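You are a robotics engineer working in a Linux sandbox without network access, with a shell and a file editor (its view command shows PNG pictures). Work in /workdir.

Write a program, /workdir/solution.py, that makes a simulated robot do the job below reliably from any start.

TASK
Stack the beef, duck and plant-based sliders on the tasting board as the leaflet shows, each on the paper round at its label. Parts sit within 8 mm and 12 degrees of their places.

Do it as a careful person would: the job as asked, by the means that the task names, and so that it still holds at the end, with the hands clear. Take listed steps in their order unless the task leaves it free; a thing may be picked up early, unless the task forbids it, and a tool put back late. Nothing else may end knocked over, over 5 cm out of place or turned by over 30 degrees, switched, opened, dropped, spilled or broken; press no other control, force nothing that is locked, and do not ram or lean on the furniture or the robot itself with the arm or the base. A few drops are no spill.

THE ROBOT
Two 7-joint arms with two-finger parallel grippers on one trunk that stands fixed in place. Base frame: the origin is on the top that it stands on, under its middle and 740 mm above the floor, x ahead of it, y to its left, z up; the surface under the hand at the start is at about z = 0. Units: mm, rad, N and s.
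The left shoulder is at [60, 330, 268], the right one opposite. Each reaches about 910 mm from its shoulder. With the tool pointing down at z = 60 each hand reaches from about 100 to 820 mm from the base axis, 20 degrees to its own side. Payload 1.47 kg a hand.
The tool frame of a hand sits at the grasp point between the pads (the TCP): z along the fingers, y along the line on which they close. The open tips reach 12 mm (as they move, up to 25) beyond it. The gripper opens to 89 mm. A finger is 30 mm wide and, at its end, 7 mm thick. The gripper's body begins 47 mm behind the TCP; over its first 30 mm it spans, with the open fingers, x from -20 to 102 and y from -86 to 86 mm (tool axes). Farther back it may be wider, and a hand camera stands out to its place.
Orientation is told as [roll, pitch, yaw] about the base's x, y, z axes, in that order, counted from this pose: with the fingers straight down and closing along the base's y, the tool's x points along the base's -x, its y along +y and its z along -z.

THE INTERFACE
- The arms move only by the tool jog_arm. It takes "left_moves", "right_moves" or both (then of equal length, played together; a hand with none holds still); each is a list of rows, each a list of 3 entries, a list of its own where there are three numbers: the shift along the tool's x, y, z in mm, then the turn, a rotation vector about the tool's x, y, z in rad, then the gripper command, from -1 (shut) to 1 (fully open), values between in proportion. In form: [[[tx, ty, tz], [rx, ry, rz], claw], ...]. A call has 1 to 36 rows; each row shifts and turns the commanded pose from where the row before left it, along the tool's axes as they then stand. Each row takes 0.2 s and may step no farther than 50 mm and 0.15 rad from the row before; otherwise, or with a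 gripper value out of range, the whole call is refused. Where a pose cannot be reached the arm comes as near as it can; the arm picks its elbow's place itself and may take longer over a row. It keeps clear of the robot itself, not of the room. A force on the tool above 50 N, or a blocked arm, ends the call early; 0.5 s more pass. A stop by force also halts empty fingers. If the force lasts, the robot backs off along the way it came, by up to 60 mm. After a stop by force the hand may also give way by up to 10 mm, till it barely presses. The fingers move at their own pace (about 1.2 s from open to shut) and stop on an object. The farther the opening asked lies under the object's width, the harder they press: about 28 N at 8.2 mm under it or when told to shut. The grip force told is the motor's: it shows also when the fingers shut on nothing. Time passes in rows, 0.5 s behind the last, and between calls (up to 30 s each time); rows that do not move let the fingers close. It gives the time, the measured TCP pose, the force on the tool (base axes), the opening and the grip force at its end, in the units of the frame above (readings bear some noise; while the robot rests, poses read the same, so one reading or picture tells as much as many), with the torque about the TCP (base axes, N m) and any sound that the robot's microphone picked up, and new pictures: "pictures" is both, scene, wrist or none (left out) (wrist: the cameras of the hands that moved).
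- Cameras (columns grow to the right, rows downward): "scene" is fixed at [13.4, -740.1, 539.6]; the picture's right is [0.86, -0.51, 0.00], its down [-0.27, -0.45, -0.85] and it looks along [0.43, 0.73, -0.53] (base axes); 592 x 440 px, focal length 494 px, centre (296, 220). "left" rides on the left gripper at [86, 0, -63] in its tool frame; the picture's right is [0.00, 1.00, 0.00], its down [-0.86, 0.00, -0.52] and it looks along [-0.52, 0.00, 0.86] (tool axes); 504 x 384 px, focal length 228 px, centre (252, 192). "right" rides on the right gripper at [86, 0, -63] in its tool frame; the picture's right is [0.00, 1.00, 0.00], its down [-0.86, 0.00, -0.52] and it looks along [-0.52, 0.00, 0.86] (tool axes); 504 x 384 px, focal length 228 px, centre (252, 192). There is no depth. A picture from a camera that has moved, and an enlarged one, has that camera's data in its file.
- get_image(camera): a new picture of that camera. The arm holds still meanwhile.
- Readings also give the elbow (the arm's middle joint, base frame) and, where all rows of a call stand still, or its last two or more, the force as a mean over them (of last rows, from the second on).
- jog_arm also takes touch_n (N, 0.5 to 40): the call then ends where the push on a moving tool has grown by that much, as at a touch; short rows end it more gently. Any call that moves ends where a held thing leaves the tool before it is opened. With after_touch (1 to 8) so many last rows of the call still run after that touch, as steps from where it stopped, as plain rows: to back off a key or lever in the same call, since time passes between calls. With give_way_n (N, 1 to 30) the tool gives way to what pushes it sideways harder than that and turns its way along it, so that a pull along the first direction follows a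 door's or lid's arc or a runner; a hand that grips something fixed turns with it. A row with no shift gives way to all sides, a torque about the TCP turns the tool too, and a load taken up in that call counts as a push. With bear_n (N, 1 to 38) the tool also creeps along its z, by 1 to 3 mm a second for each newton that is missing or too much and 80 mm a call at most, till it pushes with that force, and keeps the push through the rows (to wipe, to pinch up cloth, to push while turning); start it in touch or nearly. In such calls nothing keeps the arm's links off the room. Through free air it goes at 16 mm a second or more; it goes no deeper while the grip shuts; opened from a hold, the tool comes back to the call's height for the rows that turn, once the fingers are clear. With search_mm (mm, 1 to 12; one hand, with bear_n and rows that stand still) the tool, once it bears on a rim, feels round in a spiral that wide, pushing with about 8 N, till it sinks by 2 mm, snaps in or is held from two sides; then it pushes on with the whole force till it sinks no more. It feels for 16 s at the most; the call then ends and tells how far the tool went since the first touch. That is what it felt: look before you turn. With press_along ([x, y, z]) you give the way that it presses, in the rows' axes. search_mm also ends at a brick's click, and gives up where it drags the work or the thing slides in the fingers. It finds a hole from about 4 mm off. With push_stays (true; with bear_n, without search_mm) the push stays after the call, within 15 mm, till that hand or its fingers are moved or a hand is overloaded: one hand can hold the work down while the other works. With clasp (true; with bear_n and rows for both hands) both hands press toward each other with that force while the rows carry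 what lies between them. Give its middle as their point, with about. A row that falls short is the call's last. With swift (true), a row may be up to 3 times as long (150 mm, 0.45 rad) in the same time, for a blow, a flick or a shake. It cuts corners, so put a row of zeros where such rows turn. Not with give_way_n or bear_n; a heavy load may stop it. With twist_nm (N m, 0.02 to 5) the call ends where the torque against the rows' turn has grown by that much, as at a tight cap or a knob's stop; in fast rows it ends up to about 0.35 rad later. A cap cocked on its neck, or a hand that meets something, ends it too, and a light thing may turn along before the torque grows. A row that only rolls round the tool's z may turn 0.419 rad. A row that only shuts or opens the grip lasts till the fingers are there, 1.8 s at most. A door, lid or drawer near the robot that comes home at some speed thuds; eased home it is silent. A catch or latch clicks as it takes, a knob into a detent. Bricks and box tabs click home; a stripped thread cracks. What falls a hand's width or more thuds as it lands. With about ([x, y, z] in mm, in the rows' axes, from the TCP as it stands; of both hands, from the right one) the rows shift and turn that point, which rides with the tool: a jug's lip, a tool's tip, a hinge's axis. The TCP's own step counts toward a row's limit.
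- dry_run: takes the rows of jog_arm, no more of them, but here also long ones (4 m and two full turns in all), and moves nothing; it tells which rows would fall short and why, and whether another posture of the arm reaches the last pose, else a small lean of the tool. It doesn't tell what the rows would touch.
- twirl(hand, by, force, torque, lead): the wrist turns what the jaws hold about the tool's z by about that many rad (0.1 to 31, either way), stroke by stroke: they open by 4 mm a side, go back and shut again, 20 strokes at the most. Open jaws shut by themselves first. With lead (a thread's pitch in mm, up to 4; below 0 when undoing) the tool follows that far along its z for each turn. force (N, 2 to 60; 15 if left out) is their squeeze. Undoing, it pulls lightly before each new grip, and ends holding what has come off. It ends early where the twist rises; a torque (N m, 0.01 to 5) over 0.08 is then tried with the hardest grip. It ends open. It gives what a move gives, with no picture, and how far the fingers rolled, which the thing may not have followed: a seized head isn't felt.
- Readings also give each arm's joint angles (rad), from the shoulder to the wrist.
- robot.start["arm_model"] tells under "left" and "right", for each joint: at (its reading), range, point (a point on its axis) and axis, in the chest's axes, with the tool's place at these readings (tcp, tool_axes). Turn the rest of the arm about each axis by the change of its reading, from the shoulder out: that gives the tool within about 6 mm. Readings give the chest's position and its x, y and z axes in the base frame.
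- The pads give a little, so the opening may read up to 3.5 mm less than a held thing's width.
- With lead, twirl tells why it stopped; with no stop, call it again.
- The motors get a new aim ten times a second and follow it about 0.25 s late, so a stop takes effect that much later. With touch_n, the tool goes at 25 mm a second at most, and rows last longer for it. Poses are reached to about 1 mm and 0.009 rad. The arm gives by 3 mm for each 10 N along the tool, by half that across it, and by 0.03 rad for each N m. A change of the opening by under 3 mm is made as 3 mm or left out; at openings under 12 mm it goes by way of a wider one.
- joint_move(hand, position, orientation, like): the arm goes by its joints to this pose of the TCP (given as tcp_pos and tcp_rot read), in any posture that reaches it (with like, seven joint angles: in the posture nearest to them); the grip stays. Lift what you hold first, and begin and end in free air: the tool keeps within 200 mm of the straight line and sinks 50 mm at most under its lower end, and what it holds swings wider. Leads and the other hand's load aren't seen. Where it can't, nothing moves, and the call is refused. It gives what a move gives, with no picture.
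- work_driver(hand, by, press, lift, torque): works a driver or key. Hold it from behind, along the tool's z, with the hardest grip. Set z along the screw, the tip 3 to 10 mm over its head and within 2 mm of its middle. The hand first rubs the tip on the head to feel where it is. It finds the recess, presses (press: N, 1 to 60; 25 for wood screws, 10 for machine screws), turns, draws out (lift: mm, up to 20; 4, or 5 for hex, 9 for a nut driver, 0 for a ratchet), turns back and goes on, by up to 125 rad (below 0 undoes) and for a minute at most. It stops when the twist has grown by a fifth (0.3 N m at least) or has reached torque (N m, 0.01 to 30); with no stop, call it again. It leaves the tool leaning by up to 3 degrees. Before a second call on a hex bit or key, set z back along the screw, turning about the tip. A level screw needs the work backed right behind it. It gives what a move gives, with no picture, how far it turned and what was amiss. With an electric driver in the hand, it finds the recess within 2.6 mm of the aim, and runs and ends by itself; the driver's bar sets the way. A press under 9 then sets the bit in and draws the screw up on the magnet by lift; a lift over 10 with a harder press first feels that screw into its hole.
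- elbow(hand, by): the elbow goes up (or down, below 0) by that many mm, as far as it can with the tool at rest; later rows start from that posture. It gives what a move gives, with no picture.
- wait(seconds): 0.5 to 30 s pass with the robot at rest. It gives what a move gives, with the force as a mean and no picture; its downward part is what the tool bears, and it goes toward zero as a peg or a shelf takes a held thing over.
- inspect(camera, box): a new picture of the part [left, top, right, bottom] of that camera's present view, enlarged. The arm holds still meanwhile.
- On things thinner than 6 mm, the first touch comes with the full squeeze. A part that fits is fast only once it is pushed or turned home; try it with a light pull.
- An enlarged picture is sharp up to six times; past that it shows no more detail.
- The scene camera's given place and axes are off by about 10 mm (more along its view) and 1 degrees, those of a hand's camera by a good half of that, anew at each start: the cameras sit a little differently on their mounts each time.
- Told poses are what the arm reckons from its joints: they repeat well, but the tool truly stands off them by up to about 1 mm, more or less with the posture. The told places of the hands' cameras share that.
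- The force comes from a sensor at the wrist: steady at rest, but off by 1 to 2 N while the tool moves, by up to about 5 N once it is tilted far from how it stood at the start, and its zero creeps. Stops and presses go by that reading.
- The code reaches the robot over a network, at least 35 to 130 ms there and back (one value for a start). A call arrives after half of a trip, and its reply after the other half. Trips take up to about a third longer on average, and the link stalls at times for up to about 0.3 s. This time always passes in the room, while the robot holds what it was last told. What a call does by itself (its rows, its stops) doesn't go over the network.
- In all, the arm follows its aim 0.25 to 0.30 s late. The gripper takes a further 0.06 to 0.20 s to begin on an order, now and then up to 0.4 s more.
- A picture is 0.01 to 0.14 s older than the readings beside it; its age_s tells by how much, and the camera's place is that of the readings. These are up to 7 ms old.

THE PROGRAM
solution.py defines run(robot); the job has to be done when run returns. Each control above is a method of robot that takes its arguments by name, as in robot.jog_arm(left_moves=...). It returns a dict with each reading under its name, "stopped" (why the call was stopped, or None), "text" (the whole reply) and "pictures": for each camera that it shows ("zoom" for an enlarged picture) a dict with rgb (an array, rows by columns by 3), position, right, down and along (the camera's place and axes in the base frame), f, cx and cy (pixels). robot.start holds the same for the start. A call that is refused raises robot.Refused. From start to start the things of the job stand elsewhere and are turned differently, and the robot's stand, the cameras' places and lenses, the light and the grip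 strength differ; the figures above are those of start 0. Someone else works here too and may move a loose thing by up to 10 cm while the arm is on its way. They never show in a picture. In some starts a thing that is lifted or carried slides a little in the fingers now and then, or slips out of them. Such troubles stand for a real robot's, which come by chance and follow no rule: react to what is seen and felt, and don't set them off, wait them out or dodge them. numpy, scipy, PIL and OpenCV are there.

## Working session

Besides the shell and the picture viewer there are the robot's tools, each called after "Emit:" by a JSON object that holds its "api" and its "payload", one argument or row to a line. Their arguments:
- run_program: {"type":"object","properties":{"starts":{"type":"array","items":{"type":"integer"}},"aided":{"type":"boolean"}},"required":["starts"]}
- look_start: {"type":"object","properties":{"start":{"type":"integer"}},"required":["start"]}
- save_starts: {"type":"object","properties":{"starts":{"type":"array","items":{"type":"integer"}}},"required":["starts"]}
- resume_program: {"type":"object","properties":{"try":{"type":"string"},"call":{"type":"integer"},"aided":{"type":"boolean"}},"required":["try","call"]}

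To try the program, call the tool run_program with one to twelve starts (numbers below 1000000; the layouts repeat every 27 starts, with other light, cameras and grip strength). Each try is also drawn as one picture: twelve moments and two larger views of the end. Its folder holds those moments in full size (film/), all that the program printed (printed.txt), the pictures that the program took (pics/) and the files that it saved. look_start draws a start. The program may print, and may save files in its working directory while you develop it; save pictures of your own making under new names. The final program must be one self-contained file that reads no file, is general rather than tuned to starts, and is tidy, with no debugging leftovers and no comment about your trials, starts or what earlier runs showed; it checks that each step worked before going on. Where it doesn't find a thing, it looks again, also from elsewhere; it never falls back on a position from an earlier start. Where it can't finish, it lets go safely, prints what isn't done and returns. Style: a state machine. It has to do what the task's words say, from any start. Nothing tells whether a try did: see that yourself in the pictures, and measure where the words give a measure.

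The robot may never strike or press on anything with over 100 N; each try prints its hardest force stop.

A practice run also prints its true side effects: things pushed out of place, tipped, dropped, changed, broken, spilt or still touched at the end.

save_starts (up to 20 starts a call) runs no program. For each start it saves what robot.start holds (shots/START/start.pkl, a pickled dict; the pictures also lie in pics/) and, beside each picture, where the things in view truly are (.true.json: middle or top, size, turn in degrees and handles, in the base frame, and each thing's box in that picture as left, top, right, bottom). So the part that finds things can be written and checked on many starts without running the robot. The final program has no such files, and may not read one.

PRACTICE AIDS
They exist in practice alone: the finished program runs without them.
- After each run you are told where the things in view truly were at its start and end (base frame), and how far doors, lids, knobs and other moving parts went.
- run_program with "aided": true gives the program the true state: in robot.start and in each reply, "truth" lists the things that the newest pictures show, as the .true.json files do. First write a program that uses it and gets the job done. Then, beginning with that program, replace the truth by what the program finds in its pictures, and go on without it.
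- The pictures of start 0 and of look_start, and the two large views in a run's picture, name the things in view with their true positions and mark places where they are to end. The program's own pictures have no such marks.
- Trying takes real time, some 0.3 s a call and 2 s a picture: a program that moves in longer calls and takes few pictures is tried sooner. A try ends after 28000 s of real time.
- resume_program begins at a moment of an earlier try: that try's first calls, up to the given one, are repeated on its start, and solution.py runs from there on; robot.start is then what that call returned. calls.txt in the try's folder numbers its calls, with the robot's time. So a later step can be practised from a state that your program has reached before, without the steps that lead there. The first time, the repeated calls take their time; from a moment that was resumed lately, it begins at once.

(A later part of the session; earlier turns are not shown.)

View /workdir/dev/searches.png

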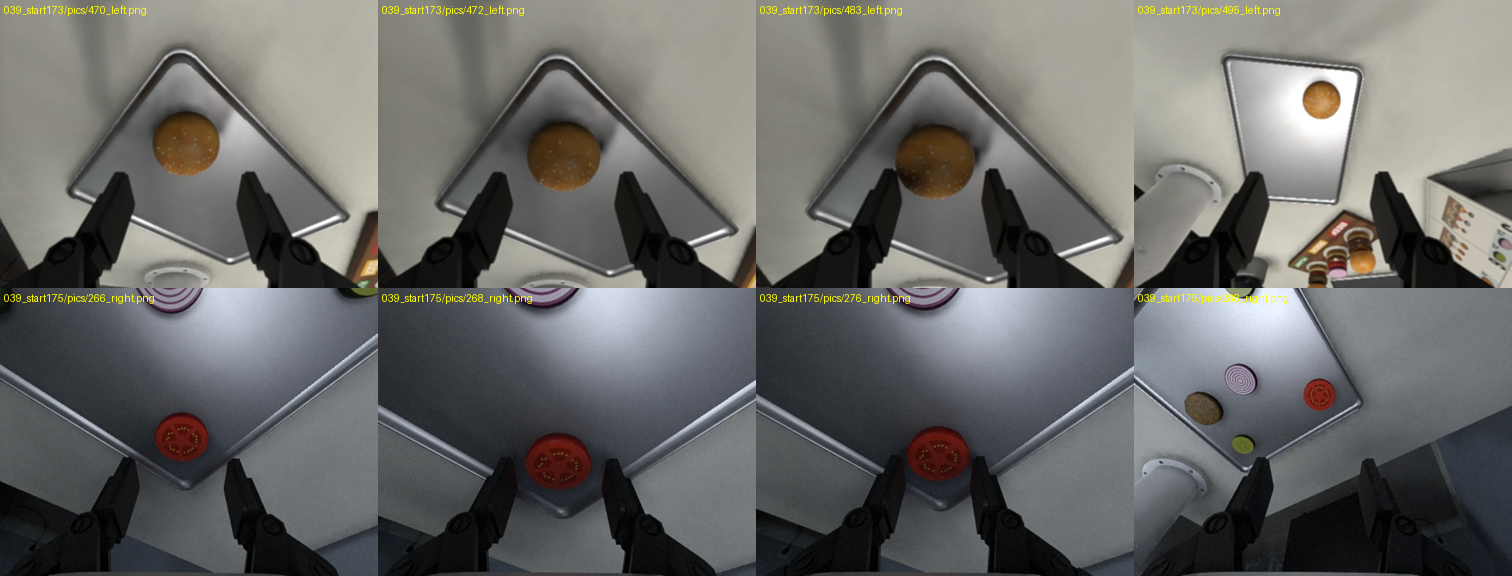

